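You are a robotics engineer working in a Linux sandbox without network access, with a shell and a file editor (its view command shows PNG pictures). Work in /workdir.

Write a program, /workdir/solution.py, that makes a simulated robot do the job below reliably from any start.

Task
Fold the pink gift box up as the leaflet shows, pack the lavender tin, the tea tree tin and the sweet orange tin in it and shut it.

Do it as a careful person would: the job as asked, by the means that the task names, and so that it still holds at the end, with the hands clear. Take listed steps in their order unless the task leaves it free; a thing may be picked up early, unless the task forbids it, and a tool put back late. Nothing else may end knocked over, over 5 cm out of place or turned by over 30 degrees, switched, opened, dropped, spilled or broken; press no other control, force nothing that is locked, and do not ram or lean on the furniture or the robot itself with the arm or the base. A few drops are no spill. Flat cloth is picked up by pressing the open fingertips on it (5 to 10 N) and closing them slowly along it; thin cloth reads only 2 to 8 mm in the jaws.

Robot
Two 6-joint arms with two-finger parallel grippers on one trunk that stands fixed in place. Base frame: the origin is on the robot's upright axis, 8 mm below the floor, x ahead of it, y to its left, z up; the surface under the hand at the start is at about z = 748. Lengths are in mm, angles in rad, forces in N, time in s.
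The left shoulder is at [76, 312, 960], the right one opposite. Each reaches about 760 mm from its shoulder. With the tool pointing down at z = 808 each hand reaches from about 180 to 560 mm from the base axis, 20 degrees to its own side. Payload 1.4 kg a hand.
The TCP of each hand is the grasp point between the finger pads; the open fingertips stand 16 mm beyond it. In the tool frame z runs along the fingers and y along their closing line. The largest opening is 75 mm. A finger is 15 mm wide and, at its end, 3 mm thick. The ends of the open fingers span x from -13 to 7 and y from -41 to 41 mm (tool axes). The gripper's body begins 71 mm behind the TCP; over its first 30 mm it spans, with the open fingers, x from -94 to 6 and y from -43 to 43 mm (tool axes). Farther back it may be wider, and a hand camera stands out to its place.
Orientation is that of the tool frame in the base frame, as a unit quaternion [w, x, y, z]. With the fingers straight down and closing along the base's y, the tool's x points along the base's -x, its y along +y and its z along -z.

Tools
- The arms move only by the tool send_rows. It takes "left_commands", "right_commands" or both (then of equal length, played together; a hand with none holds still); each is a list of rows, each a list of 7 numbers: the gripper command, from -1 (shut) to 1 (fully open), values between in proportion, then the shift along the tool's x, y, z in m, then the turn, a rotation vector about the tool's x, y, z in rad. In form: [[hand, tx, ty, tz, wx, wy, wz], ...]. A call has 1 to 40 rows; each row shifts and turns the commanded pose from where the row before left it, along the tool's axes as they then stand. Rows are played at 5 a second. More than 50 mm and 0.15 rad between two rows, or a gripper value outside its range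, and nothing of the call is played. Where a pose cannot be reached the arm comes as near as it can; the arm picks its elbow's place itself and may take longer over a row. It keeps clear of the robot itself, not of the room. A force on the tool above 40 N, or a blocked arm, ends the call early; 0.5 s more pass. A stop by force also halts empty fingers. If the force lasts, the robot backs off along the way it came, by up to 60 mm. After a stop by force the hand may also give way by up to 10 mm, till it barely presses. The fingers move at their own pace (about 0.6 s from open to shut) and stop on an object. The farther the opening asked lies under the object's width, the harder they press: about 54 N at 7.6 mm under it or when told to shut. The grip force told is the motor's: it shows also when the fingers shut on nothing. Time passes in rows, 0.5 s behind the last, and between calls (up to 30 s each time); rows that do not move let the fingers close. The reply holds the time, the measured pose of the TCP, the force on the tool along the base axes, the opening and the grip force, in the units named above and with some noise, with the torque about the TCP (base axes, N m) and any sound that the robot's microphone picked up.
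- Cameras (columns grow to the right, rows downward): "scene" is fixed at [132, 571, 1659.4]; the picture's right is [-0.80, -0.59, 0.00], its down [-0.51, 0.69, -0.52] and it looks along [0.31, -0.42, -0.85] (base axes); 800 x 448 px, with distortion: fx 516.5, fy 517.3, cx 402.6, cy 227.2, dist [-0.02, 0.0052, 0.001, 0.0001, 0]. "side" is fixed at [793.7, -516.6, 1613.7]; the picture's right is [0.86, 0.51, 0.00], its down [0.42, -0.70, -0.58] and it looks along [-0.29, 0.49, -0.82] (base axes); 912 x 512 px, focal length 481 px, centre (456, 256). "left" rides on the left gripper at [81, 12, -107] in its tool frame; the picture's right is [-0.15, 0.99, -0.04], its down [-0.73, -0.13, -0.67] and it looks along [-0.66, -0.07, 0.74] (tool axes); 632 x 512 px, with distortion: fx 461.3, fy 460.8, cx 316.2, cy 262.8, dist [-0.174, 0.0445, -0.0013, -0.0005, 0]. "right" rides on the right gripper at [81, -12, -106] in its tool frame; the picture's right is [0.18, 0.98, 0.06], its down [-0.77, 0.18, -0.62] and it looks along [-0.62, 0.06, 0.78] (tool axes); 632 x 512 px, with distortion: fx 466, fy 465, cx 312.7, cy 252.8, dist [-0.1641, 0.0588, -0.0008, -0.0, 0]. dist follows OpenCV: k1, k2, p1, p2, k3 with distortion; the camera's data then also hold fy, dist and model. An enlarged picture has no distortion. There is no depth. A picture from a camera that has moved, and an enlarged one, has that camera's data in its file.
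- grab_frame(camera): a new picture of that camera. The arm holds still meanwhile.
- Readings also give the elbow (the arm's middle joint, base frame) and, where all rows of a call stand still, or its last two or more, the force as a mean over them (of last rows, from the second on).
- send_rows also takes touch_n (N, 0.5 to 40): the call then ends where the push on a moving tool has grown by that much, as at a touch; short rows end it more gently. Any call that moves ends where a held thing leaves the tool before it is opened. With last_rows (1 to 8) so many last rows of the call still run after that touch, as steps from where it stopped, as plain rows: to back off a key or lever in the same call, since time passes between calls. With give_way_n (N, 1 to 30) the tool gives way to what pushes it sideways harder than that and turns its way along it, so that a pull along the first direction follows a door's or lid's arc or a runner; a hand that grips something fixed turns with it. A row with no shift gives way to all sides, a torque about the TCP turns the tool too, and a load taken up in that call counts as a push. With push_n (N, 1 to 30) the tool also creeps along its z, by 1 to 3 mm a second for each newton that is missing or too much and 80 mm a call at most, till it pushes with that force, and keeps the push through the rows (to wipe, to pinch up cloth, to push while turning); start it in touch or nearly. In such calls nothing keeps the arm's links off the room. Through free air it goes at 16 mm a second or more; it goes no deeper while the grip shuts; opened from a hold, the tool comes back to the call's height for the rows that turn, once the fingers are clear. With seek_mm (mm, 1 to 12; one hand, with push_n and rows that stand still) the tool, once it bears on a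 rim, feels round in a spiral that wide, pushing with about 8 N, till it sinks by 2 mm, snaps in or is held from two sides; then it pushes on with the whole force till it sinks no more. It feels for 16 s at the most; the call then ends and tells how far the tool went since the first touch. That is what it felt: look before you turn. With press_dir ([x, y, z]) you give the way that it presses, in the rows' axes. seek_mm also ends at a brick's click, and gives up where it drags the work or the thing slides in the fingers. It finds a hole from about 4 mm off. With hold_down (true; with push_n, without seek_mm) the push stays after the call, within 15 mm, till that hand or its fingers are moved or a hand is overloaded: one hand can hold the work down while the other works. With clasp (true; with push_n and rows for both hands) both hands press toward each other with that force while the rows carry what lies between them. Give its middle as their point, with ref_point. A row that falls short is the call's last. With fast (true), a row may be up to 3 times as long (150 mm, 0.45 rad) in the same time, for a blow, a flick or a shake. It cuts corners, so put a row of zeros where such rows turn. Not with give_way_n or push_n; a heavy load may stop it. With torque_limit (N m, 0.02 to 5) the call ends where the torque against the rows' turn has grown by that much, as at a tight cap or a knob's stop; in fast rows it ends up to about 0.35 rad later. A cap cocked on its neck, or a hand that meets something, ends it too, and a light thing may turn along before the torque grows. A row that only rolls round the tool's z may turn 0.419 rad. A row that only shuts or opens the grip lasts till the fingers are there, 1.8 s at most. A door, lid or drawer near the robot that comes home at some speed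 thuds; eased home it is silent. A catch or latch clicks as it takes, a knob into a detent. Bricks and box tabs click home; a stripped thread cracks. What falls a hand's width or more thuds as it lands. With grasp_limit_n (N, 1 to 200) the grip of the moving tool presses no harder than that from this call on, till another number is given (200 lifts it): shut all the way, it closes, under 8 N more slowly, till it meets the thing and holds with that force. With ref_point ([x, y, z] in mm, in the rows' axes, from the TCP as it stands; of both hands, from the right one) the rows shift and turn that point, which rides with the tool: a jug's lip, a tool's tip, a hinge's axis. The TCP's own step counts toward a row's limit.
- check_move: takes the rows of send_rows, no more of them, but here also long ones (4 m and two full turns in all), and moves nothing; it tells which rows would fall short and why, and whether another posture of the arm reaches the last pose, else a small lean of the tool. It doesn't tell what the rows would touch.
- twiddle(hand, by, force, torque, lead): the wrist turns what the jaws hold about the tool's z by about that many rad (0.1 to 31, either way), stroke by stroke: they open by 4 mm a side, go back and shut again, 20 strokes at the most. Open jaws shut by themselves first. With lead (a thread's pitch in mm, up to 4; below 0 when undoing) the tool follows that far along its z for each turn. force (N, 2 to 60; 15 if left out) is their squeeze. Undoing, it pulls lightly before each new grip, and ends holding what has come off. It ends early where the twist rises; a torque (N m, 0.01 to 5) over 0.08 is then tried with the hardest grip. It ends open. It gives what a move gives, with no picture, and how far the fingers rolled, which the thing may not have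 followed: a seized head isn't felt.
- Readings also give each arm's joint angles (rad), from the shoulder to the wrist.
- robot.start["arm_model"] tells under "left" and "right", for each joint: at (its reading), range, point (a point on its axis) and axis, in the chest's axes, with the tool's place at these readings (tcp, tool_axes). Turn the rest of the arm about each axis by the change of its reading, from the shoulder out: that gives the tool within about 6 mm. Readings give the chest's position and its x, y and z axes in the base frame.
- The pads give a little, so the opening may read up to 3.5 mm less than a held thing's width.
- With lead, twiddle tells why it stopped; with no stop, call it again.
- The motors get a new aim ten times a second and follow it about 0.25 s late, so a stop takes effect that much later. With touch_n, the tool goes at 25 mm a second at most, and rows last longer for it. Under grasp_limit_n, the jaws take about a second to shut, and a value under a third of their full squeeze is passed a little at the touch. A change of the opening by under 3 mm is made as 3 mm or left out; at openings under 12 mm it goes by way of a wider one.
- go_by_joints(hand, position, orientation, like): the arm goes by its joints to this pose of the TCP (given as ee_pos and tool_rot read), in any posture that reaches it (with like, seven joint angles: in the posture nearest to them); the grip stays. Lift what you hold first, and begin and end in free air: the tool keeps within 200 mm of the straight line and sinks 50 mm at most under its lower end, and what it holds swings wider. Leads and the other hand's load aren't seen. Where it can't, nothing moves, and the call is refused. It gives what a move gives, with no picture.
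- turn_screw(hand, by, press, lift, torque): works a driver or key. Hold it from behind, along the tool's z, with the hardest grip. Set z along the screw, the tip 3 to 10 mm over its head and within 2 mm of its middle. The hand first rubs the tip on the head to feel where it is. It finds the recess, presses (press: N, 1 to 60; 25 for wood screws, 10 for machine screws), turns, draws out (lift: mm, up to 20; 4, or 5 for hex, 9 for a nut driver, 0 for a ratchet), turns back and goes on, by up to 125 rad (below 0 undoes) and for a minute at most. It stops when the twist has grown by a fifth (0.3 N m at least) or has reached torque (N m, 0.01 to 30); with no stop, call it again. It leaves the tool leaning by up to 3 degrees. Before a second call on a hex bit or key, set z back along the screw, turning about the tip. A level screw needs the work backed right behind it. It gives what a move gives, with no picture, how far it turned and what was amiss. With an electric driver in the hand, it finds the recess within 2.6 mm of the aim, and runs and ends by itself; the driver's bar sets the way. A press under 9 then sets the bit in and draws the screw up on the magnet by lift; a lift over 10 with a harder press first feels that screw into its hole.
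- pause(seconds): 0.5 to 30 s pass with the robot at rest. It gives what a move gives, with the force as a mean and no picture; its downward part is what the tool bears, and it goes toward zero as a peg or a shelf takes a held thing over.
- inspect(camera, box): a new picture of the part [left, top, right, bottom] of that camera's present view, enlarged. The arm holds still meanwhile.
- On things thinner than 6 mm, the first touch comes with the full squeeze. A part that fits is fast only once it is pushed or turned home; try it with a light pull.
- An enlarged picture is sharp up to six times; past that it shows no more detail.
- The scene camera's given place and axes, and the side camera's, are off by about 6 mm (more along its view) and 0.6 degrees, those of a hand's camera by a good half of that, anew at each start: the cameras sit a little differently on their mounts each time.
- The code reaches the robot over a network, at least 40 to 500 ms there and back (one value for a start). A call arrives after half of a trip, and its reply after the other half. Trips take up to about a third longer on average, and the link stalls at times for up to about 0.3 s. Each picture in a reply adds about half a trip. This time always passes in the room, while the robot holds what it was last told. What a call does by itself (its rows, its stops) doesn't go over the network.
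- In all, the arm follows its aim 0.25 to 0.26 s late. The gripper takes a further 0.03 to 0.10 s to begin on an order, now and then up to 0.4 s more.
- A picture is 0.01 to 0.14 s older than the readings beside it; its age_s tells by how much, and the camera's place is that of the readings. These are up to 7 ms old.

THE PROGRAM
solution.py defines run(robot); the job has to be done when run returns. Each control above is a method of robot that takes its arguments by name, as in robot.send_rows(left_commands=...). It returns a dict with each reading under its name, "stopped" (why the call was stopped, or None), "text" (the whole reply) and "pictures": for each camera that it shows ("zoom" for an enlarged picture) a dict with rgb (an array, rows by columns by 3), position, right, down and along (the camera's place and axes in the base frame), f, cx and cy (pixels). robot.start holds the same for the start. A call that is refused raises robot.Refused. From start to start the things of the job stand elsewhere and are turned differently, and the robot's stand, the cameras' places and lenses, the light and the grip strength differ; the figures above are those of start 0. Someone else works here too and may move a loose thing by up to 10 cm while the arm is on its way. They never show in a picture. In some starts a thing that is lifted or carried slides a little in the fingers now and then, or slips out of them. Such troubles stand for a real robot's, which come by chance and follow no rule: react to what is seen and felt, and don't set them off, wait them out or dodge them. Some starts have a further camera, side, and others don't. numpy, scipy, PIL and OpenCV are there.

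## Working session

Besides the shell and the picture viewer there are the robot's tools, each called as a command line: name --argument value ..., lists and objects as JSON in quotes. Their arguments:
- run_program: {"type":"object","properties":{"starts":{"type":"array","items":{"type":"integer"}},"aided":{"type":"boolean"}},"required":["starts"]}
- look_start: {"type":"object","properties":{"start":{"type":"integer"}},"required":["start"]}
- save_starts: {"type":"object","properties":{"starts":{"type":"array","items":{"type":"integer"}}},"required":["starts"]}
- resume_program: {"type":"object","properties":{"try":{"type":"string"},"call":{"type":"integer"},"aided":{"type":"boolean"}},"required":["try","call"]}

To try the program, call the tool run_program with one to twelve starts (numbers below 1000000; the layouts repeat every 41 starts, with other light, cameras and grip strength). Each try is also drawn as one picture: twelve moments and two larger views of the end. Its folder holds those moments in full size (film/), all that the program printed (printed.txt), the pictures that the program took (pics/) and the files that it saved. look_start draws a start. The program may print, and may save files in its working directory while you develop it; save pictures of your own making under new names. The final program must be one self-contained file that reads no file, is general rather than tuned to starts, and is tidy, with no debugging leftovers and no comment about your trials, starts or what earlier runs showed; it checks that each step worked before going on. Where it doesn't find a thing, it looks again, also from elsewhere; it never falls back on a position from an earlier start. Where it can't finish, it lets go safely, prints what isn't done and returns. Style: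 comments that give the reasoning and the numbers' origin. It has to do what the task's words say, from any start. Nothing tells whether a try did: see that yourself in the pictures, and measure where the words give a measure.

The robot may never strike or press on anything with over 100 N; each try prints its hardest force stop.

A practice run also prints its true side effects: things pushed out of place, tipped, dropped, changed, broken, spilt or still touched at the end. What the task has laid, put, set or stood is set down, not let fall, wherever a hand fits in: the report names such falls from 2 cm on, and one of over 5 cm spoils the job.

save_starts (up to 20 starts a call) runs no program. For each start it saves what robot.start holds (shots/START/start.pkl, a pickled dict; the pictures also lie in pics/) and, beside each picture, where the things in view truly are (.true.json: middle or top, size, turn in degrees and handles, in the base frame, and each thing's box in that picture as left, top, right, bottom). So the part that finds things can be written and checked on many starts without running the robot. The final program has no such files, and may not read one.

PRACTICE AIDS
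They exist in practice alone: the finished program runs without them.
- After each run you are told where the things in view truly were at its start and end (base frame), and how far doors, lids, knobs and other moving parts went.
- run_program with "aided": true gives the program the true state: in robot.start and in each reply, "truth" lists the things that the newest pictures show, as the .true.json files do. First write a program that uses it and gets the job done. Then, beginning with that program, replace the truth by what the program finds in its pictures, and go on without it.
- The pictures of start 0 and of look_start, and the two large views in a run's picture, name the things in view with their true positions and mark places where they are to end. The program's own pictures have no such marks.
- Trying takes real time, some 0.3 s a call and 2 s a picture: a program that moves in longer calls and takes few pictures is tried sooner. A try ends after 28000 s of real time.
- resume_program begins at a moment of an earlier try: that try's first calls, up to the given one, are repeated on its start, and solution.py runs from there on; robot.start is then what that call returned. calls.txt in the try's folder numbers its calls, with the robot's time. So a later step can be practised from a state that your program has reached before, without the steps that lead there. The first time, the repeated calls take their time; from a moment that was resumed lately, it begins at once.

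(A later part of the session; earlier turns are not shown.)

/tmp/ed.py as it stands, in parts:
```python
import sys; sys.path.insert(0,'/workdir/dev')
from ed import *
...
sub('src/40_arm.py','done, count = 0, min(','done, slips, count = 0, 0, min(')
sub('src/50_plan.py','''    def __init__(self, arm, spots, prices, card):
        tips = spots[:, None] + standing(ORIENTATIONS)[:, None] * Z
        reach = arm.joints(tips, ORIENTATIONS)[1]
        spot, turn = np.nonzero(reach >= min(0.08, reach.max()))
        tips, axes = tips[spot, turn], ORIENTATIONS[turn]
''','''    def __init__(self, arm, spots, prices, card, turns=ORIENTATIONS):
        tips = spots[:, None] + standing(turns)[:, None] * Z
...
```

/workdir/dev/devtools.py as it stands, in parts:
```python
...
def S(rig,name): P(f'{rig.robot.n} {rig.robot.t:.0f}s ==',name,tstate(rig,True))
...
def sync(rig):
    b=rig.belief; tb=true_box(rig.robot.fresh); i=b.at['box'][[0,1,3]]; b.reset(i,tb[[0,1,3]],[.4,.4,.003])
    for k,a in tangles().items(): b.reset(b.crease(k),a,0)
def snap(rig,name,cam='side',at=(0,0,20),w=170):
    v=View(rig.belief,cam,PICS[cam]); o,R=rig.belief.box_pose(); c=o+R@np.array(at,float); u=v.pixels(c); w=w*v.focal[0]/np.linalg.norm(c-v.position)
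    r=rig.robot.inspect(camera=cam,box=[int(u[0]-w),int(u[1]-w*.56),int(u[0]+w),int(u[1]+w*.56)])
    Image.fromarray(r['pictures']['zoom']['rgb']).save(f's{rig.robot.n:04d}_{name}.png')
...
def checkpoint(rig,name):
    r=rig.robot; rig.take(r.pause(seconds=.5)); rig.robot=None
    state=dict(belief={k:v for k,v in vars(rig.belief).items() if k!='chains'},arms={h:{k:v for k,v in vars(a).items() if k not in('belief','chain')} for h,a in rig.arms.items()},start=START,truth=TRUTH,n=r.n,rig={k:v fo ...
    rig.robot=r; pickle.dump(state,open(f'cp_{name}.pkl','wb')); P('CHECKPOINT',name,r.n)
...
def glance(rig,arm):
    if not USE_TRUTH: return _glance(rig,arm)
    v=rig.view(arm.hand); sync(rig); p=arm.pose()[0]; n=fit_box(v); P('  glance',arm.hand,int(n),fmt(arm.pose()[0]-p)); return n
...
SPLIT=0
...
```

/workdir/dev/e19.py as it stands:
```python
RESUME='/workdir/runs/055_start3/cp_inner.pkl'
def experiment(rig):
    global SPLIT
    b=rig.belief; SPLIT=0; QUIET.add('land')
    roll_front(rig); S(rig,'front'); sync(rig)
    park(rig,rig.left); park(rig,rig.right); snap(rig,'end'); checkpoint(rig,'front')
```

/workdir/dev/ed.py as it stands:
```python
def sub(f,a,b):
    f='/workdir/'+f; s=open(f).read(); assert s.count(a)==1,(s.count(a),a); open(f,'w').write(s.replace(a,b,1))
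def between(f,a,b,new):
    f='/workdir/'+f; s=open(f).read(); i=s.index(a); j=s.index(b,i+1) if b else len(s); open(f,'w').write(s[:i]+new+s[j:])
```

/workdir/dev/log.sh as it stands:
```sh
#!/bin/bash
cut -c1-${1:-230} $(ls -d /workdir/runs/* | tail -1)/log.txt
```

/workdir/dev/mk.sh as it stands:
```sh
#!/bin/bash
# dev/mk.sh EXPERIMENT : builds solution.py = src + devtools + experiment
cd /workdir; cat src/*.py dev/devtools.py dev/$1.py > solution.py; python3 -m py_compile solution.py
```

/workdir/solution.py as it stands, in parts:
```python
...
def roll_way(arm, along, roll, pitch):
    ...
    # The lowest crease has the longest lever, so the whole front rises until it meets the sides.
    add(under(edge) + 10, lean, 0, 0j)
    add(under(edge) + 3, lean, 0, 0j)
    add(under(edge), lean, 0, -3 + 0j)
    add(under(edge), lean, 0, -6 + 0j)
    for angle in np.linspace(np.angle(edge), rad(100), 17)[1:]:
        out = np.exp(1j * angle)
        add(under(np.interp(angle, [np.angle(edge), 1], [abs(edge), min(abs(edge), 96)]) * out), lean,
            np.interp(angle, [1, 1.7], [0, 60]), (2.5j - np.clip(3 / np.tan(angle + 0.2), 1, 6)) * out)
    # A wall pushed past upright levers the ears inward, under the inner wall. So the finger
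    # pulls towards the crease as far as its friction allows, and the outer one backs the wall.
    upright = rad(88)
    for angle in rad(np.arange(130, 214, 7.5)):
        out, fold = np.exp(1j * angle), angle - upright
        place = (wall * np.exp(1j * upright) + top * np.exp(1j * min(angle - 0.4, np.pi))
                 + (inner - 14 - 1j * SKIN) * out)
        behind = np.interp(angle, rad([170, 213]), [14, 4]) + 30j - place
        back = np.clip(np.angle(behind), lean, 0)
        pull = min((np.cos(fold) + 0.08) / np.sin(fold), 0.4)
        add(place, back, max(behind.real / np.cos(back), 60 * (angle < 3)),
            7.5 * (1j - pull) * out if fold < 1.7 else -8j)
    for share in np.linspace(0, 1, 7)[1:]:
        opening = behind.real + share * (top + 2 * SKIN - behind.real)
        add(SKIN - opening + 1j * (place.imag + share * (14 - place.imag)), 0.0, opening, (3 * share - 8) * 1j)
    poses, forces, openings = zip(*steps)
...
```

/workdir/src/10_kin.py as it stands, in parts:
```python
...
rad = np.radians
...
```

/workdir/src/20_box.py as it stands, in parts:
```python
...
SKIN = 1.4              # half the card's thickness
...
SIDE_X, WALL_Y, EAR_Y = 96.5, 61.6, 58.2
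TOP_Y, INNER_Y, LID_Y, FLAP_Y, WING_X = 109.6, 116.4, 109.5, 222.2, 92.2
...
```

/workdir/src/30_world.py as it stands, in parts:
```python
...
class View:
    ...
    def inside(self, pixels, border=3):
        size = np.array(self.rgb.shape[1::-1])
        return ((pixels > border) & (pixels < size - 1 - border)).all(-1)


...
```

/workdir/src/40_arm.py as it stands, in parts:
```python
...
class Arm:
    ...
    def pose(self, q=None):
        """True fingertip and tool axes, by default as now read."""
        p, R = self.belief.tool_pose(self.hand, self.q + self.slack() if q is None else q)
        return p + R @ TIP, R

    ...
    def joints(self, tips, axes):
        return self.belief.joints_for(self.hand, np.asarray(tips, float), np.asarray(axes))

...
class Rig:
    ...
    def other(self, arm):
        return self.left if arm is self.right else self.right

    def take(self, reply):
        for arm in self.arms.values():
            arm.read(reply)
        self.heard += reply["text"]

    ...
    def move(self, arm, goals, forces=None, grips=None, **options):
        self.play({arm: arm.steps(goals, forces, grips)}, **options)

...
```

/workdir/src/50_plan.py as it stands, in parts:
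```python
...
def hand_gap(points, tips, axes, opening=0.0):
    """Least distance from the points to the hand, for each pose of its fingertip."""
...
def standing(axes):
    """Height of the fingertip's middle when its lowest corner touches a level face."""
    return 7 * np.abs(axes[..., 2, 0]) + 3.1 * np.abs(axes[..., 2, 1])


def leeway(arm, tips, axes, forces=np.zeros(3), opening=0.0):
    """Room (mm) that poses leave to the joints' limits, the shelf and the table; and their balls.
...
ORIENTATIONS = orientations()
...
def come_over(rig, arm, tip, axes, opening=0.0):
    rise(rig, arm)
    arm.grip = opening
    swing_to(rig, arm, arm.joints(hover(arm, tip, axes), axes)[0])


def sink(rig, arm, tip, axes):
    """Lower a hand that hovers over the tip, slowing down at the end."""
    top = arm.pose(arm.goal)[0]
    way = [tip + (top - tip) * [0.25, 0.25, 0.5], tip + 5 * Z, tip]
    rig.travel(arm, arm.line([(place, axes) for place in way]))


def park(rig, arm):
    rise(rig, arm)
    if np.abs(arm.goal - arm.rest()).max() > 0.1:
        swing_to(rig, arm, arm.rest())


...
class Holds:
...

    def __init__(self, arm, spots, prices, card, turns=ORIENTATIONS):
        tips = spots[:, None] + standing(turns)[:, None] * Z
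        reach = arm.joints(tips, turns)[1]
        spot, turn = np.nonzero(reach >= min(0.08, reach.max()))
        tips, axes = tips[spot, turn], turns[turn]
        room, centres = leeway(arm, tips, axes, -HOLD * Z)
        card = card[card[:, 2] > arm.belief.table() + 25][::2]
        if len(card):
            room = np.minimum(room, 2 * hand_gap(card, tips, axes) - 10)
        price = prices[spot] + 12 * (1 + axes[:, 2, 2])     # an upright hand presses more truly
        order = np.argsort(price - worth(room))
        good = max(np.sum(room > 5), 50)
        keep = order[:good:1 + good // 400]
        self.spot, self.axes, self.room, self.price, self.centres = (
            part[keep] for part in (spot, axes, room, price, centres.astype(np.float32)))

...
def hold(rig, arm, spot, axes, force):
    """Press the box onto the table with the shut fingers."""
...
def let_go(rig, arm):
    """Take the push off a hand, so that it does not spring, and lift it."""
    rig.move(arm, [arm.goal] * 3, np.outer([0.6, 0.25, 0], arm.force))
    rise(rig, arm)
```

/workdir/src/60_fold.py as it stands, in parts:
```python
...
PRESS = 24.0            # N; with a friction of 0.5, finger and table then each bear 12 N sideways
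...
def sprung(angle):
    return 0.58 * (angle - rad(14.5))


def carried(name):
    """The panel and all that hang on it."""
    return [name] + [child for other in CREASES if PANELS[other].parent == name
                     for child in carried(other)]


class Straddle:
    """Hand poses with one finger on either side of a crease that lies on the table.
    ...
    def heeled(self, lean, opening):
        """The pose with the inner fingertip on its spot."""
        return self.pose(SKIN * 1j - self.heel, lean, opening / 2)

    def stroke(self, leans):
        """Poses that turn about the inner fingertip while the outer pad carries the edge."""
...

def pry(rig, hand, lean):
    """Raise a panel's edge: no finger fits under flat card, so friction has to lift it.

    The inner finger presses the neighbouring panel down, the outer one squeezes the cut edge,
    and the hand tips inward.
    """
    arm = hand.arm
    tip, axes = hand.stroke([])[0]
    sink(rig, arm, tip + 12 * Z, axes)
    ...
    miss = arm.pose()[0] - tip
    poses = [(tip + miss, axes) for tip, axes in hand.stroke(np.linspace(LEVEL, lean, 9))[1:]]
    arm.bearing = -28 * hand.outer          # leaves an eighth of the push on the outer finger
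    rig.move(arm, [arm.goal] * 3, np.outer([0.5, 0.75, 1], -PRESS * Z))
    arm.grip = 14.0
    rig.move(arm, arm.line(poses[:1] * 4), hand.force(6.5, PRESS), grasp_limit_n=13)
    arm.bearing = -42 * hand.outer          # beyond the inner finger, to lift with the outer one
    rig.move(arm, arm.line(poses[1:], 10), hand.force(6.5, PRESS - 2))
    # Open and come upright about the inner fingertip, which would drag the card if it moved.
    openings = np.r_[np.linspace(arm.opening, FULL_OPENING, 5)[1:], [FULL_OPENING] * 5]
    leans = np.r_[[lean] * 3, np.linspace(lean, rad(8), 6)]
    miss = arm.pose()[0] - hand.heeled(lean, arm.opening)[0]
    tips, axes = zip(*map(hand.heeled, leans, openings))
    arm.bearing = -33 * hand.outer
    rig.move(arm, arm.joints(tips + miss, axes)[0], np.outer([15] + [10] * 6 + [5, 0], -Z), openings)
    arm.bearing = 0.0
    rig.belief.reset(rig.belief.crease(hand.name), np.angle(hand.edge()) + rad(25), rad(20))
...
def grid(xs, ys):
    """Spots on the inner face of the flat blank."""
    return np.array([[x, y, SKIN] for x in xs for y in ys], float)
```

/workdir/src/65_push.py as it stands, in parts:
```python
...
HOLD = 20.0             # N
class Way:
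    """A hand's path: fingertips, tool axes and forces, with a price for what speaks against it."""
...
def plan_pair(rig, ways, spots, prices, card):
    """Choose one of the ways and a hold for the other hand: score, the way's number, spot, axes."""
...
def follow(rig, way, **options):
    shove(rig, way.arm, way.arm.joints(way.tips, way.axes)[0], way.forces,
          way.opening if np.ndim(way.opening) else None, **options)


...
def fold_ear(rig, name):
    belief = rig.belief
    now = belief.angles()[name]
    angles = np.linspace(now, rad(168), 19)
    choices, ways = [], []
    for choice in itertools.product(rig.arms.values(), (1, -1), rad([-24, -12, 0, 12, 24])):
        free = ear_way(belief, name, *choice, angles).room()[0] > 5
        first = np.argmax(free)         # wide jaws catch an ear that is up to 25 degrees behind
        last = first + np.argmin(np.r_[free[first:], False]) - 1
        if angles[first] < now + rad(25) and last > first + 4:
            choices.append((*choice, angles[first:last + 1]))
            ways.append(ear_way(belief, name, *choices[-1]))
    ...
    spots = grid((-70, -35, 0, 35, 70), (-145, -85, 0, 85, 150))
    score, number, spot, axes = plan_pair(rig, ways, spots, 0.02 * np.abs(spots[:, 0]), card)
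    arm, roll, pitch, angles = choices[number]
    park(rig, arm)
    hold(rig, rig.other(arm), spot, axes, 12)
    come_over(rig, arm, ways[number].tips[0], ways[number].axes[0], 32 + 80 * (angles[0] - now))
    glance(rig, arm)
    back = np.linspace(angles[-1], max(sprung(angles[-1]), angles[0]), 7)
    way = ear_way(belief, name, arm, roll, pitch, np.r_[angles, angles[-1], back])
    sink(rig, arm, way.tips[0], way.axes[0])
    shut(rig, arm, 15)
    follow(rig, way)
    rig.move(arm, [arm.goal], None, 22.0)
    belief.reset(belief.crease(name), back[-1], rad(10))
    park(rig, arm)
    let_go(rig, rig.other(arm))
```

resume_program --try "055_start3" --call 363 --aided true

```text
start 3: the program ran to its end; ended at 441 s after 27 calls; force stops 0; side effects: gift box front is still touched; gift box inner is still touched; picture: runs/056_start3/film.png
truly, at the start (base frame, mm): pink gift box middle [377.0, -166.0, 751.0], turned 171.0 degrees; lavender tin middle [368.0, 188.0, 763.0], turned 4.0 degrees; pink gift box inside top [376.0, -168.0, 752.0], turned 171.0 degrees; tea tree tin middle [371.0, 263.0, 763.0], turned -170.0 degrees; sweet orange tin middle [359.0, 119.0, 763.0], turned 153.0 degrees; tin tray middle [370.0, 193.0, 755.0], turned -16.0 degrees; pink gift box right side middle [258.0, -147.0, 751.0], turned to 0.0 degrees (shut 90.0, open 0.0); pink gift box right front ear middle [272.0, -61.0, 751.0], turned to -0.0 degrees (shut 90.0, open 0.0); pink gift box front wall middle [390.0, -81.0, 751.0], turned to -0.0 degrees (shut 90.0, open 0.0); pink gift box wall top middle [395.0, -54.0, 751.0], turned to -0.0 degrees (shut 90.0, open 0.0); pink gift box inner wall middle [399.0, -28.0, 751.0], turned to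 -0.0 degrees (shut 90.0, open 0.0); pink gift box right back ear middle [244.0, -231.0, 751.0], turned to 0.0 degrees (shut 90.0, open 0.0); pink gift box back wall middle [363.0, -251.0, 751.0], turned to -0.0 degrees (shut 90.0, open 0.0); pink gift box left side middle [496.0, -185.0, 751.0], turned to 0.0 degrees (shut 90.0, open 0.0); pink gift box left front ear middle [510.0, -99.0, 751.0], turned to -0.0 degrees (shut 90.0, open 0.0); pink gift box right lid wing middle [241.0, -315.0, 751.0], turned to 0.0 degrees (shut 90.0, open 0.0)
truly, at the end (base frame, mm): pink gift box middle [374.0, -169.0, 751.0], turned 173.0 degrees; lavender tin middle [368.0, 188.0, 763.0], turned 4.0 degrees; pink gift box inside top [374.0, -171.0, 753.0], turned 173.0 degrees; tea tree tin middle [371.0, 263.0, 763.0], turned -170.0 degrees; sweet orange tin middle [359.0, 119.0, 763.0], turned 153.0 degrees; pink gift box right front ear middle [313.0, -103.0, 776.0], turned to 89.9 degrees (shut 90.0, open 0.0); pink gift box right side middle [277.0, -157.0, 775.0], turned to 87.6 degrees (shut 90.0, open 0.0); pink gift box wall top middle [381.0, -111.0, 801.0], turned to 53.8 degrees (shut 90.0, open 0.0); pink gift box inner wall middle [380.0, -116.0, 779.0], turned to 121.5 degrees (shut 90.0, open 0.0); pink gift box front wall middle [381.0, -108.0, 775.0], turned to 90.5 degrees (shut 90.0, open 0.0); pink gift box right back ear middle [297.0, -220.0, 776.0], turned to 87.2 degrees (shut 90.0, open 0.0); pink gift box left back ear middle [437.0, -237.0, 776.0], turned to 86.0 degrees (shut 90.0, open 0.0); pink gift box back wall middle [363.0, -254.0, 751.0], turned to -0.0 degrees (shut 90.0, open 0.0); pink gift box left front ear middle [449.0, -120.0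, 776.0], turned to 89.9 degrees (shut 90.0, open 0.0); pink gift box left side middle [471.0, -181.0, 775.0], turned to 87.6 degrees (shut 90.0, open 0.0); pink gift box lid middle [354.0, -334.0, 751.0], turned to 0.1 degrees (shut 90.0, open 0.0)
truly, parts that move: pink gift box right side turns from 90 (shut) to 0 (open) degrees: 0 at the start, 0 to 87.6 on the way, 87.6 at the end; pink gift box right front ear turns from 90 (shut) to 0 (open) degrees: -0 at the start, -0 to 93 on the way, 89.9 at the end; pink gift box front wall turns from 90 (shut) to 0 (open) degrees: -0 at the start, -0.3 to 90.7 on the way, 90.5 at the end; pink gift box wall top turns from 90 (shut) to 0 (open) degrees: -0 at the start, -0 to 53.8 on the way, 53.8 at the end; pink gift box inner wall turns from 90 (shut) to 0 (open) degrees: -0 at the start, -0 to 121.8 on the way, 121.5 at the end; pink gift box right back ear turns from 90 (shut) to 0 (open) degrees: 0 at the start, 0 to 87.6 on the way, 87.2 at the end; pink gift box back wall turns from 90 (shut) to 0 (open) degrees: -0 at the start, -0.2 to -0 on the way, -0 at the end; pink gift box left side turns from 90 (shut) to 0 (open) degrees: 0 at the start, 0 to 87.6 on the way, 87.6 at the end
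```

```bash
cd /workdir && dev/log.sh 200
```

```text
PLAN 35 left #8 room 32 price -0 z 0.0,0.0,-1.0 x 1.0,-0.0,0.0 hold 0.0,22,1.4 z -0.2,-0.6,-0.8 0.1s
365 swing_to r 0.3,20,114 err 0.3,-2.4,0.2 F 0.0,0.0,0.0 open 29.6 0.1 box=[373, -169, 751],173,t0 top=9 inner=8 s+=83 s-=81 fe+=83 fe-=82 be+=87 be-=86
  glance right 114 -0.1,-0.0,-0.2
  glance left 131 0.6,-0.2,0.4
383 follow l 71,-55,29 err -0.8,3.4,15 F 0.0,0.0,-5.0 open 14.8 31.1 box=[374, -169, 751],173,t0 front=89 top=50 inner=112 s+=86 s-=86 fe+=90 fe-=90
385 roll_front l 71,-57,29 err -0.7,0.9,15 F 0.0,0.0,-2.0 open 9.9 13.6 front=90 top=52 inner=122 s+=88 s-=88
387 let_go r 0.4,19,3.1 err 1.4,-2.3,0.5 F 0.0,0.0,0.0 top=53
389 rise r -0.9,19,116 err 0.1,-1.8,2.4 F 0.0,0.0,0.0 top=54
(np.float64(2.4064285667214333), np.int64(0), array([[-0.6,  0.8, -0.2],
       [ 0.8,  0.5, -0.1],
       [ 0. , -0.2, -1. ]]))
g, arm, arm.joints(hover(arm, tip, axes), axes)[0])
    ~~~~~~~~^^^^^^^^^^^^^^^^^^^^^^^^^^^^^^^^^^^^^^^^^^^^^^^^^^^^^^
  File "solution.py", line 852, in swing_to
    rig.travel(arm, arm.swing(stop))
    ~~~~~~~~~~^^^^^^^^^^^^^^^^^^^^^^
  File "solution.py", line 727, in travel
    self.move(arm, goals, np.zeros(3))
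    ~~~~~~~~~^^^^^^^^^^^^^^^^^^^^^^^^^
  File "solution.py", line 723, in move
    self.play({arm: arm.steps(goals, forces, grips)}, **options)
    ~~~~~~~~~^^^^^^^^^^^^^^^^^^^^^^^^^^^^^^^^^^^^^^^^^^^^^^^^^^^
  File "solution.py", line 1308, in play
    try: _play(rig,moves,**kw)
         ~~~~~^^^^^^^^^^^^^^^^
  File "solution.py", line 702, in play
    raise Failed(verdict)
<run_path>.Failed: right hand would fall short: row 4, 5, 6, 7, 8, 9, 10, 11, 12 (row 4: the arm would meet the other arm; short by 4.0 mm and 0.052 rad; no clear posture reaches the last pose from he

390 441s == end box=[374, -169, 751],173,t0 front=90 top=54 inner=122 s+=88 s-=88 fe+=90 fe-=90 be+=87 be-=86
```

```bash
cd /workdir && ls runs/056_start3/film; python3 -c "
from PIL import Image
i=Image.open('runs/056_start3/film.png');print(i.size); w,h=i.size; i.crop((0,int(h*.58),w,h)).save('pics/w.png')"
```

```text
00_385s.png
01_385s.png
02_407s.png
03_407s.png
04_407s.png
05_407s.png
06_434s.png
07_434s.png
08_434s.png
09_434s.png
10_441s.png
11_441s.png
(1280, 1000)
```

View /workdir/pics/w.png

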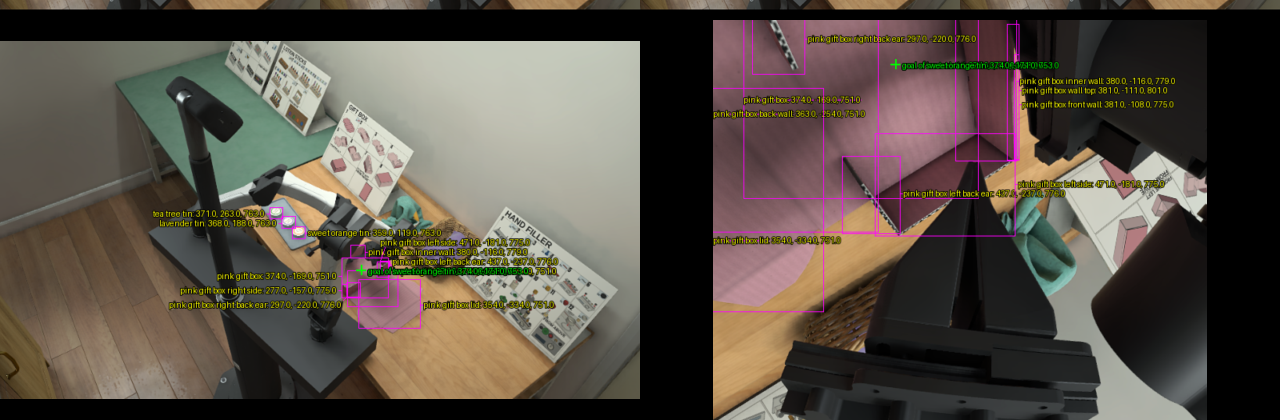

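```bash
cd /workdir
cat > src/70_front.py <<'E'


def roll_way(arm, along, roll, pitch):
    """The way of a hand that pushes the front up, over the ears and down inside."""
    hand, lean, angles = Straddle(arm, "front", along, roll, pitch), rad(-25), arm.belief.angles()
    wall, top, inner = TOP_Y - WALL_Y, INNER_Y - TOP_Y, Straddle(arm, "inner", along, roll).depth
    edge = np.exp(1j * np.cumsum([angles[name] for name in ("front", "top", "inner")])) @ [wall, top, inner]
    upright, lever, steps = rad(88), inner - 14, []

    def add(place, lean, opening, push):
        """The inner finger's tip is at the place."""
        steps.append((hand.pose(place, lean, opening / 2), hand.force(-push.real, -push.imag), opening))

    def under(edge):
        """Where the fingertip is when the edge lies on the finger's back."""
        reach = min(15, edge.imag - 4)
        return edge + (3.1 + 0.175 * reach - 1j * reach) * np.exp(1j * lean)

    def on_inner(angle, lever):
        """A place on the inner wall's outer face, with the front wall upright."""
        return (wall * np.exp(1j * upright) + top * np.exp(1j * min(angle - 0.35, np.pi))
                + (lever - 1j * SKIN) * np.exp(1j * angle))

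    def push(angle, force):
        """A wall pushed past upright levers the ears inward, under the inner wall.

        So the finger pulls towards the crease as far as its friction allows.
        """
        return force * (1j - min(1 / np.tan(angle - upright), 0.4)) * np.exp(1j * angle)

    # The lowest crease has the longest lever, so the whole front rises until it meets the sides.
    add(under(edge) + 10, lean, 0, 0j)
    add(under(edge) + 3, lean, 0, 0j)
    add(under(edge), lean, 0, -3 + 0j)
    add(under(edge), lean, 0, -6 + 0j)
    for angle in np.linspace(np.angle(edge), rad(100), 17)[1:]:
        out = np.exp(1j * angle)
        add(under(np.interp(angle, [np.angle(edge), 1], [abs(edge), min(abs(edge), inner + 49)]) * out), lean,
            np.interp(angle, [1.3, 1.7], [0, 16]), (2.5j - np.clip(3 / np.tan(angle + 0.2), 1, 6)) * out)
    for angle in rad([130, 137, 144, 151]):
        add(on_inner(angle, lever) + 2, lean, 16, push(angle, 7))
    # The narrow top only lies down flat under a push close to it, which the outer finger gives.
    for angle, back, force in zip(rad([156, 162, 170, 180, 190, 195]), np.linspace(lean, 0.03, 6),
                                  [12, 15, 17, 17, 17, 17]):
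        add(on_inner(angle, lever - 18) - 16 * np.exp(1j * back), back, 16, push(angle, force))
    # The hand opens, so that its outer finger can go down behind the wall, and shuts again.
    for opening in (16, 28, 40, 52):
        add(on_inner(rad(184), lever - 2), 0.05, opening, -7j)
    for angle, spare in ((195, 10), (207, 6), (220, 3), (232, 1), (244, 0), (256, 0), (268, 0)):
        place = on_inner(rad(angle), lever - 2)
        add(place, 0.0, SKIN + spare - place.real, -2j - 7j * np.cos(rad(angle - 200)))
    poses, forces, openings = zip(*steps)
    return Way(arm, poses, forces, 15 * abs(pitch) + 0.03 * abs(along), np.array(openings))


def roll_front(rig):
    belief = rig.belief
    choices = list(itertools.product(rig.arms.values(), (-55, -20, 20, 55), (1, -1), rad([-30, -15, 0, 15, 30])))
    ways = [roll_way(*choice) for choice in choices]
    card = np.r_[belief.card(), belief.card(["inner"], dict(front=np.pi / 2, top=np.pi / 2, inner=0))]
    spots = grid((-55, -28, 0, 28, 55), (8, 22))
    score, number, spot, axes = plan_pair(rig, ways, spots, 0.02 * np.abs(spots[:, 0]), card)
    arm = ways[number].arm
    park(rig, arm)
    hold(rig, rig.other(arm), spot, axes, HOLD)
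    come_over(rig, arm, ways[number].tips[0], ways[number].axes[0])
    glance(rig, arm)
    way = roll_way(*choices[number])
    sink(rig, arm, way.tips[0], way.axes[0])
    follow(rig, way, grasp_limit_n=200)
    rig.move(arm, [arm.goal] * 3, -4 * Z, 0.0, grasp_limit_n=20)
    rig.move(arm, [arm.goal], np.zeros(3), 36.0)
    park(rig, arm)
    let_go(rig, rig.other(arm))
E
python3 - <<'E'
import sys; sys.path.insert(0,'/workdir/dev')
from ed import *
sub('src/50_plan.py','''    def __init__(self, arm, spots, prices, card, turns=ORIENTATIONS):
        tips = spots[:, None] + standing(turns)[:, None] * Z
        reach = arm.joints(tips, turns)[1]
        spot, turn = np.nonzero(reach >= min(0.08, reach.max()))
        tips, axes = tips[spot, turn], turns[turn]
''','''    def __init__(self, arm, spots, prices, card):
        tips = spots[:, None] + standing(ORIENTATIONS)[:, None] * Z
        reach = arm.joints(tips, ORIENTATIONS)[1]
        spot, turn = np.nonzero(reach >= min(0.08, reach.max()))
        tips, axes = tips[spot, turn], ORIENTATIONS[turn]
''')
sub('dev/e19.py','SPLIT=0','SPLIT=3')
E
dev/mk.sh e19
```

```text
(no output)
```

resume_program --try "055_start3" --call 363 --aided true

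```text
start 3: the program ran to its end; ended at 462 s after 60 calls; force stops 0; side effects: none; picture: runs/057_start3/film.png
truly, at the start (base frame, mm): pink gift box middle [377.0, -166.0, 751.0], turned 171.0 degrees; lavender tin middle [368.0, 188.0, 763.0], turned 4.0 degrees; pink gift box inside top [376.0, -168.0, 752.0], turned 171.0 degrees; tea tree tin middle [371.0, 263.0, 763.0], turned -170.0 degrees; sweet orange tin middle [359.0, 119.0, 763.0], turned 153.0 degrees; tin tray middle [370.0, 193.0, 755.0], turned -16.0 degrees; pink gift box right side middle [258.0, -147.0, 751.0], turned to 0.0 degrees (shut 90.0, open 0.0); pink gift box right front ear middle [272.0, -61.0, 751.0], turned to -0.0 degrees (shut 90.0, open 0.0); pink gift box front wall middle [390.0, -81.0, 751.0], turned to -0.0 degrees (shut 90.0, open 0.0); pink gift box wall top middle [395.0, -54.0, 751.0], turned to -0.0 degrees (shut 90.0, open 0.0); pink gift box inner wall middle [399.0, -28.0, 751.0], turned to -0.0 degrees (shut 90.0, open 0.0); pink gift box right back ear middle [244.0, -231.0, 751.0], turned to 0.0 degrees (shut 90.0, open 0.0); pink gift box back wall middle [363.0, -251.0, 751.0], turned to -0.0 degrees (shut 90.0, open 0.0); pink gift box left side middle [496.0, -185.0, 751.0], turned to 0.0 degrees (shut 90.0, open 0.0); pink gift box left front ear middle [510.0, -99.0, 751.0], turned to -0.0 degrees (shut 90.0, open 0.0); pink gift box right lid wing middle [241.0, -315.0, 751.0], turned to 0.0 degrees (shut 90.0, open 0.0)
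truly, at the end (base frame, mm): pink gift box middle [374.0, -169.0, 751.0], turned 173.0 degrees; lavender tin middle [368.0, 188.0, 763.0], turned 4.0 degrees; pink gift box inside top [374.0, -170.0, 753.0], turned 173.0 degrees; tea tree tin middle [371.0, 263.0, 763.0], turned -170.0 degrees; sweet orange tin middle [359.0, 119.0, 763.0], turned 153.0 degrees; pink gift box lid flap middle [345.0, -409.0, 751.0], turned to 0.0 degrees (shut 90.0, open 0.0); pink gift box lid middle [354.0, -334.0, 751.0], turned to 0.1 degrees (shut 90.0, open 0.0); pink gift box right lid wing middle [245.0, -323.0, 751.0], turned to 0.1 degrees (shut 90.0, open 0.0); pink gift box right back ear middle [295.0, -219.0, 778.0], turned to 87.2 degrees (shut 90.0, open 0.0); pink gift box back wall middle [363.0, -254.0, 751.0], turned to -0.0 degrees (shut 90.0, open 0.0); pink gift box left lid wing middle [462.0, -349.0, 751.0], turned to 0.0 degrees (shut 90.0, open 0.0); pink gift box left back ear middle [439.0, -237.0, 779.0], turned to 86.0 degrees (shut 90.0, open 0.0); tin tray middle [370.0, 193.0, 755.0], turned -16.0 degrees; pink gift box right side middle [275.0, -157.0, 775.0], turned to 83.4 degrees (shut 90.0, open 0.0); pink gift box left side middle [473.0, -181.0, 775.0], turned to 81.4 degrees (shut 90.0, open 0.0); pink gift box inner wall middle [383.0, -92.0, 812.0], turned to 62.9 degrees (shut 90.0, open 0.0)
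truly, parts that move: pink gift box right side turns from 90 (shut) to 0 (open) degrees: 0 at the start, 0 to 86.7 on the way, 83.4 at the end; pink gift box right front ear turns from 90 (shut) to 0 (open) degrees: -0 at the start, -0 to 99.6 on the way, 82.8 at the end; pink gift box front wall turns from 90 (shut) to 0 (open) degrees: -0 at the start, -0 to 91.6 on the way, 51.4 at the end; pink gift box wall top turns from 90 (shut) to 0 (open) degrees: -0 at the start, -0 to 40.8 on the way, 20.1 at the end; pink gift box inner wall turns from 90 (shut) to 0 (open) degrees: -0 at the start, -0 to 120.2 on the way, 62.9 at the end; pink gift box right back ear turns from 90 (shut) to 0 (open) degrees: 0 at the start, 0 to 87.2 on the way, 87.2 at the end; pink gift box back wall turns from 90 (shut) to 0 (open) degrees: -0 at the start, -0.2 to -0 on the way, -0 at the end; pink gift box left side turns from 90 (shut) to 0 (open) degrees: 0 at the start, 0 to 86.7 on the way, 81.4 at the end
```

```bash
cd /workdir && dev/log.sh 200
```

```text
PLAN 28 left #26 room 21 price 5 z -0.3,-0.0,-1.0 x 1.0,-0.0,-0.3 hold 0.0,22,1.4 z -0.2,-0.6,-0.8 0.2s
365 swing_to r 0.4,19,115 err 0.4,-2.8,1.0 F 0.0,0.0,0.0 open 20.9 0.1 box=[373, -169, 751],173,t0 top=9 inner=8 s+=83 s-=81 fe+=83 fe-=82 be+=87 be-=86
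  glance right 110 0.1,-0.3,-0.1
370 land r 0.4,23,3.2 err 0.4,0.6,-0.1 F 0.0,0.0,-2.5 box=[374, -169, 751],173,t0
  glance left 99 0.3,0.0,0.3
381 follow l 26,-160,4.0 err -0.5,-0.7,2.8 F 0.0,3.0,0.0 top=10 inner=9
383 follow l 26,-154,20 err -0.6,-1.3,3.3 F -0.0,5.4,0.7 front=1 top=19 inner=17
385 follow l 26,-137,44 err -0.8,0.2,2.6 F -0.0,3.6,0.4 front=11 top=27 inner=24
387 follow l 26,-120,60 err -0.8,-4.5,-0.4 F -0.0,2.8,0.4 front=24 top=29 inner=25
389 follow l 25,-90,77 err -1.4,0.1,4.1 F 0.0,2.7,-0.2 front=52 top=27 inner=22
391 follow l 24,-64,79 err -2.4,2.8,3.4 F 0.0,2.5,-0.9 open 8.7 0.0 front=78 top=22 inner=18 s+=82 s-=80 fe+=87 fe-=87
393 follow l 25,-49,73 err -1.4,1.0,-1.8 F 0.0,3.6,-6.6 open 16.0 0.2 front=91 top=24 inner=19 fe+=93 fe-=94
395 follow l 25,-43,63 err -1.4,-3.3,-2.1 F -0.0,0.9,-7.5 open 16.3 0.8 front=92 top=38 inner=25 fe+=100 fe-=97
397 follow l 26,-41,60 err -0.4,-5.6,4.7 F 0.0,0.6,-17 open 16.0 0.4 top=39 inner=36 fe+=99
399 follow l 26,-40,56 err -0.7,-5.3,12 F -0.0,0.6,-18 open 16.0 0.3 front=91 inner=52 s-=81 fe+=98
401 follow l 25,-46,53 err -1.2,-0.1,4.9 F 0.0,0.0,-7.0 open 40.3 0.1 top=35 inner=64 s-=82 fe+=96 fe-=96
403 follow l 25,-42,35 err -1.7,6.4,1.6 F 0.0,0.0,-8.9 open 40.3 0.5 top=34 inner=88 s+=83 s-=83 fe+=93 fe-=93
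405 follow l 25,-49,33 err -1.4,3.3,14 F 0.0,0.0,-7.0 open 24.7 39.1 front=90 top=32 inner=107 s+=84 s-=84 fe+=90 fe-=90
407 follow l 27,-52,33 err -0.1,6.7,17 F 0.0,0.0,-4.6 open 18.6 38.9 front=89 top=37 inner=113 s+=85 s-=85
409 roll_front l 25,-55,33 err -1.2,3.7,17 F 0.0,0.0,-4.0 open 14.1 15.1 front=90 top=41 inner=120 s+=87 s-=87
411 roll_front l 24,-50,31 err -2.9,8.8,15 F 0.0,0.0,0.0 open 35.7 0.0 front=86 top=31 inner=103 s+=86 s-=86 fe+=89 fe-=89
413 rise l 27,-58,112 err 0.6,1.0,-1.5 F 0.0,0.0,0.0 open 35.7 0.1 front=51 top=20 inner=63 s+=83 s-=81 fe+=83 fe-=87
419 458s == front box=[374, -169, 751],173,t0 front=51 top=20 inner=63 s+=83 s-=81 fe+=83 fe-=87 be+=87 be-=86
CHECKPOINT front 423
423 462s == end box=[374, -169, 751],173,t0 front=51 top=20 inner=63 s+=83 s-=81 fe+=83 fe-=87 be+=87 be-=86
```

```bash
cd /workdir
python3 - <<'E'
import sys; sys.path.insert(0,'/workdir/dev')
from ed import *
sub('src/60_fold.py','def pry(rig, hand, lean):','def pry(rig, hand, lean, dwell=0):')
sub('src/60_fold.py','''    # Open and come upright about''','''    if dwell:
        rig.take(rig.robot.pause(seconds=dwell))
        S(rig, "dwell")  # DEV
    # Open and come upright about''')
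E
cat > dev/e20.py <<'E'
RESUME='/workdir/runs/043_start3/cp_sides.pkl'
def experiment(rig):
    b=rig.belief; arm=rig.right
    QUIET.add('land')
    for name,along,roll,ds in(('side+',0,-1,(30,30,30,None)),('side-',-20,1,(0,5,10,30,None))):
        h=Straddle(arm,name,along,roll)
        for d in ds:
            come_over(rig,arm,*h.stroke([])[0],75); glance(rig,arm); S(rig,name)
            if b.angles()[name]>rad(90) or d is None: break
            pry(rig,h,rad(40),d)
    checkpoint(rig,'sides')
E
dev/mk.sh e20
```

```text
(no output)
```

resume_program --try "043_start3" --call 190 --aided true

```text
start 3: the program ran to its end; ended at 306 s after 66 calls; force stops 0; side effects: none; picture: runs/058_start3/film.png
truly, at the start (base frame, mm): pink gift box middle [377.0, -166.0, 751.0], turned 171.0 degrees; lavender tin middle [368.0, 188.0, 763.0], turned 4.0 degrees; pink gift box inside top [376.0, -168.0, 752.0], turned 171.0 degrees; tea tree tin middle [371.0, 263.0, 763.0], turned -170.0 degrees; sweet orange tin middle [359.0, 119.0, 763.0], turned 153.0 degrees; tin tray middle [370.0, 193.0, 755.0], turned -16.0 degrees; pink gift box right side middle [258.0, -147.0, 751.0], turned to 0.0 degrees (shut 90.0, open 0.0); pink gift box right front ear middle [272.0, -61.0, 751.0], turned to -0.0 degrees (shut 90.0, open 0.0); pink gift box front wall middle [390.0, -81.0, 751.0], turned to -0.0 degrees (shut 90.0, open 0.0); pink gift box wall top middle [395.0, -54.0, 751.0], turned to -0.0 degrees (shut 90.0, open 0.0); pink gift box inner wall middle [399.0, -28.0, 751.0], turned to -0.0 degrees (shut 90.0, open 0.0); pink gift box right back ear middle [244.0, -231.0, 751.0], turned to 0.0 degrees (shut 90.0, open 0.0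); pink gift box back wall middle [363.0, -251.0, 751.0], turned to -0.0 degrees (shut 90.0, open 0.0); pink gift box left side middle [496.0, -185.0, 751.0], turned to 0.0 degrees (shut 90.0, open 0.0); pink gift box left front ear middle [510.0, -99.0, 751.0], turned to -0.0 degrees (shut 90.0, open 0.0); pink gift box right lid wing middle [241.0, -315.0, 751.0], turned to 0.0 degrees (shut 90.0, open 0.0)
truly, at the end (base frame, mm): pink gift box middle [368.0, -164.0, 751.0], turned 172.0 degrees; lavender tin middle [368.0, 188.0, 763.0], turned 4.0 degrees; pink gift box inside top [367.0, -165.0, 753.0], turned 172.0 degrees; tea tree tin middle [371.0, 263.0, 763.0], turned -170.0 degrees; sweet orange tin middle [359.0, 119.0, 763.0], turned 153.0 degrees; pink gift box left side middle [462.0, -178.0, 775.0], turned to 93.2 degrees (shut 90.0, open 0.0); pink gift box left front ear middle [492.0, -100.0, 776.0], turned to -38.5 degrees (shut 90.0, open 0.0); pink gift box left back ear middle [467.0, -259.0, 776.0], turned to -38.5 degrees (shut 90.0, open 0.0); pink gift box front wall middle [380.0, -79.0, 751.0], turned to 0.1 degrees (shut 90.0, open 0.0); pink gift box wall top middle [384.0, -52.0, 751.0], turned to -0.0 degrees (shut 90.0, open 0.0); pink gift box back wall middle [355.0, -248.0, 751.0], turned to 0.0 degrees (shut 90.0, open 0.0); pink gift box inner wall middle [388.0, -25.0, 751.0], turned to -0.0 degrees (shut 90.0, open 0.0); pink gift box right side middle [274.0, -150.0, 775.0], turned to 94.5 degrees (shut 90.0, open 0.0); pink gift box left lid wing middle [451.0, -347.0, 751.0], turned to 0.0 degrees (shut 90.0, open 0.0); pink gift box right front ear middle [267.0, -67.0, 776.0], turned to -40.5 degrees (shut 90.0,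 open 0.0); pink gift box lid middle [343.0, -328.0, 751.0], turned to -0.0 degrees (shut 90.0, open 0.0)
truly, parts that move: pink gift box right side turns from 90 (shut) to 0 (open) degrees: 0 at the start, 0 to 158.6 on the way, 94.5 at the end; pink gift box right front ear turns from 90 (shut) to 0 (open) degrees: -0 at the start, -71.5 to -0 on the way, -40.5 at the end; pink gift box front wall turns from 90 (shut) to 0 (open) degrees: -0 at the start, -0 to 0.1 on the way, 0.1 at the end; pink gift box wall top turns from 90 (shut) to 0 (open) degrees: -0 at the start, -0 to -0 on the way, -0 at the end; pink gift box inner wall turns from 90 (shut) to 0 (open) degrees: -0 at the start, -0 to -0 on the way, -0 at the end; pink gift box right back ear turns from 90 (shut) to 0 (open) degrees: 0 at the start, -71.5 to 0 on the way, -40.6 at the end; pink gift box back wall turns from 90 (shut) to 0 (open) degrees: -0 at the start, -0 to 0.1 on the way, 0 at the end; pink gift box left side turns from 90 (shut) to 0 (open) degrees: 0 at the start, 0 to 158.9 on the way, 93.2 at the end
```

```bash
cd /workdir && dev/log.sh 200 | grep -v "glance\|,-24"
```

```text
192 swing_to r 86,0.5,113 err -1.9,0.5,-0.8 F 0.0,0.0,0.0 box=[369, -164, 751],171,t0 s+=82 s-=81 fe+=-11 fe-=-8 be+=-11 be-=-8
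193 211s == side+ box=[369, -164, 751],171,t0 s+=82 s-=81 fe+=-11 fe-=-8 be+=-11 be-=-8
205 pry r 67,2.1,13 err 3.1,2.4,0.8 F -6.5,0.0,-22 open 19.8 7.8 box=[369, -164, 751],171,t0 s+=149 fe+=-34 be+=-33
206 254s == dwell box=[370, -164, 751],171,t0 s+=159 s-=81 fe+=-72 fe-=-8 be+=-72 be-=-8
208 pry r 96,3.3,11 err -1.3,1.4,-0.5 F 0.0,0.0,0.0 s+=95 fe+=-41 be+=-41
213 260s == side+ box=[370, -164, 751],171,t0 s+=95 s-=81 fe+=-41 fe-=-8 be+=-41 be-=-8
216 262s == side- box=[370, -164, 751],171,t0 s+=95 s-=81 fe+=-41 fe-=-8 be+=-41 be-=-8
228 pry r -66,-23,11 err -1.4,-1.3,-1.5 F 6.5,-0.0,-22 open 19.0 8.7 box=[370, -164, 751],171,t0 s-=148 fe-=-29 be-=-29
230 pry r -92,-23,7.1 err 3.4,0.8,-3.1 F 0.0,0.0,0.0 s-=83 fe-=-10 be-=-10
235 281s == side- box=[370, -164, 751],171,t0 s+=95 s-=83 fe+=-41 fe-=-10 be+=-41 be-=-10
247 pry r -62,-21,10 err 0.3,-0.9,-2.7 F 6.5,0.0,-22 open 20.5 7.8 box=[369, -164, 751],171,t0 s-=149 fe-=-30 be-=-30
248 298s == dwell box=[368, -164, 751],172,t0 s+=95 s-=159 fe+=-40 fe-=-72 be+=-41 be-=-72
250 pry r -91,-22,7.1 err 3.2,0.0,-2.7 F 0.0,0.0,0.0 s+=94 s-=93 fe-=-38 be-=-38
255 304s == side- box=[368, -164, 751],172,t0 s+=94 s-=93 fe+=-40 fe-=-38 be+=-41 be-=-38
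CHECKPOINT sides 256
256 306s == end box=[368, -164, 751],172,t0 s+=94 s-=93 fe+=-40 fe-=-38 be+=-41 be-=-38
```

```bash
cd /workdir
cp src/70_front.py dev/old_front57.py
python3 - <<'E'
import sys; sys.path.insert(0,'/workdir/dev')
from ed import *
between('src/70_front.py','            np.interp(angle, [1.3, 1.7], [0, 16])','    poses, forces, openings','''            np.interp(angle, [1, 1.7], [0, 60]), (2.5j - np.clip(3 / np.tan(angle + 0.2), 1, 6)) * out)
    # Then the outer finger comes down behind the wall, and the two close on it.
    for angle in rad(np.r_[130:205:7.5, 205:270:10]):
        place = on_inner(angle, lever)
        behind = np.interp(angle, rad([170, 210, 240]), [14, 4, SKIN]) + 30j - place
        back = np.clip(np.angle(behind), lean, 0)
        add(place, back, max(behind.real / np.cos(back), 60 * (angle < 3)),
            push(angle, 7.5) if angle < np.pi else -8j * np.cos(angle - 3.5))
''')
sub('src/65_push.py','np.r_[angles, angles[-1], back]','np.r_[angles, [angles[-1]] * 12, back]')
sub('src/65_push.py','rad(168), 19','rad(158), 19')
sub('src/60_fold.py','0.58 * (angle - rad(14.5))','0.64 * (angle - rad(12))')
E
cat > dev/e21.py <<'E'
RESUME='/workdir/runs/058_start3/cp_sides.pkl'
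def experiment(rig):
    global SPLIT
    b=rig.belief; QUIET.add('land'); SPLIT=31
    for name in('front ear+','front ear-','back ear+','back ear-'):
        for k in range(2):
            if b.angles()[name]<rad(78): fold_ear(rig,name); S(rig,name); sync(rig)
    checkpoint(rig,'ears'); SPLIT=4
    hs=[Straddle(a,'inner',x,r) for a in rig.arms.values() for x in(-20,-10,0,10,20) for r in(1,-1)]
    card=b.card(carried('side+')+carried('side-'))
    def room(h):
        ps=h.stroke([0,.35,.7]); t,a=map(np.array,zip(*ps))
        return leeway(h.arm,t,a,-PRESS*Z,75)[0].min(), min(hand_gap(card,*h.heeled(.7,o),o) for o in (20,75))
    sc=np.array([room(h) for h in hs]); h=hs[np.argmax(sc.min(1))]; arm=h.arm; park(rig,rig.other(arm))
    for k in range(4):
        come_over(rig,arm,*h.stroke([])[0],75); glance(rig,arm); S(rig,'inner')
        if h.edge().imag>10 or k==3: break
        pry(rig,h,rad(40))
    checkpoint(rig,'inner')
    roll_front(rig); S(rig,'front'); sync(rig)
    park(rig,rig.left); park(rig,rig.right); snap(rig,'end'); checkpoint(rig,'front')
E
dev/mk.sh e21
```

```text
(no output)
```

resume_program --try "058_start3" --call 256 --aided true

```text
start 3: the program ran to its end; ended at 636 s after 292 calls; force stops 0; side effects: none; picture: runs/059_start3/film.png
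truly, at the start (base frame, mm): pink gift box middle [377.0, -166.0, 751.0], turned 171.0 degrees; lavender tin middle [368.0, 188.0, 763.0], turned 4.0 degrees; pink gift box inside top [376.0, -168.0, 752.0], turned 171.0 degrees; tea tree tin middle [371.0, 263.0, 763.0], turned -170.0 degrees; sweet orange tin middle [359.0, 119.0, 763.0], turned 153.0 degrees; tin tray middle [370.0, 193.0, 755.0], turned -16.0 degrees; pink gift box right side middle [258.0, -147.0, 751.0], turned to 0.0 degrees (shut 90.0, open 0.0); pink gift box right front ear middle [272.0, -61.0, 751.0], turned to -0.0 degrees (shut 90.0, open 0.0); pink gift box front wall middle [390.0, -81.0, 751.0], turned to -0.0 degrees (shut 90.0, open 0.0); pink gift box wall top middle [395.0, -54.0, 751.0], turned to -0.0 degrees (shut 90.0, open 0.0); pink gift box inner wall middle [399.0, -28.0, 751.0], turned to -0.0 degrees (shut 90.0, open 0.0); pink gift box right back ear middle [244.0, -231.0, 751.0], turned to 0.0 degrees (shut 90.0, open 0.0); pink gift box back wall middle [363.0, -251.0, 751.0], turned to -0.0 degrees (shut 90.0, open 0.0); pink gift box left side middle [496.0, -185.0, 751.0], turned to 0.0 degrees (shut 90.0, open 0.0); pink gift box left front ear middle [510.0, -99.0, 751.0], turned to -0.0 degrees (shut 90.0, open 0.0); pink gift box right lid wing middle [241.0, -315.0, 751.0], turned to 0.0 degrees (shut 90.0, open 0.0)
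truly, at the end (base frame, mm): pink gift box middle [367.0, -168.0, 751.0], turned 171.0 degrees; lavender tin middle [368.0, 188.0, 763.0], turned 4.0 degrees; pink gift box inside top [367.0, -170.0, 753.0], turned 171.0 degrees; tea tree tin middle [371.0, 263.0, 763.0], turned -170.0 degrees; sweet orange tin middle [359.0, 119.0, 763.0], turned 153.0 degrees; pink gift box lid flap middle [330.0, -408.0, 751.0], turned to 0.0 degrees (shut 90.0, open 0.0); pink gift box lid middle [341.0, -333.0, 751.0], turned to -0.0 degrees (shut 90.0, open 0.0); pink gift box right lid wing middle [233.0, -318.0, 751.0], turned to 0.0 degrees (shut 90.0, open 0.0); pink gift box right back ear middle [289.0, -216.0, 775.0], turned to 87.8 degrees (shut 90.0, open 0.0); pink gift box back wall middle [354.0, -253.0, 751.0], turned to 0.0 degrees (shut 90.0, open 0.0); pink gift box left lid wing middle [449.0, -352.0, 751.0], turned to 0.1 degrees (shut 90.0, open 0.0); pink gift box left back ear middle [426.0, -240.0, 775.0], turned to 83.4 degrees (shut 90.0, open 0.0); tin tray middle [370.0, 193.0, 755.0], turned -16.0 degrees; pink gift box right side middle [272.0, -153.0, 775.0], turned to 90.5 degrees (shut 90.0, open 0.0); pink gift box left side middle [462.0, -183.0, 775.0], turned to 90.5 degrees (shut 90.0, open 0.0); pink gift box inner wall middle [377.0, -102.0, 801.0], turned to 63.5 degrees (shut 90.0, open 0.0)
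truly, parts that move: pink gift box right side turns from 90 (shut) to 0 (open) degrees: 0 at the start, 0 to 158.6 on the way, 90.5 at the end; pink gift box right front ear turns from 90 (shut) to 0 (open) degrees: -0 at the start, -71.5 to 158.3 on the way, 88.8 at the end; pink gift box front wall turns from 90 (shut) to 0 (open) degrees: -0 at the start, -3.5 to 90.6 on the way, 51.5 at the end; pink gift box wall top turns from 90 (shut) to 0 (open) degrees: -0 at the start, -0 to 98.3 on the way, 51.6 at the end; pink gift box inner wall turns from 90 (shut) to 0 (open) degrees: -0 at the start, -0 to 109.9 on the way, 63.5 at the end; pink gift box right back ear turns from 90 (shut) to 0 (open) degrees: 0 at the start, -71.5 to 156.9 on the way, 87.8 at the end; pink gift box back wall turns from 90 (shut) to 0 (open) degrees: -0 at the start, -0.3 to 0.9 on the way, 0 at the end; pink gift box left side turns from 90 (shut) to 0 (open) degrees: 0 at the start, 0 to 158.9 on the way, 90.5 at the end
```

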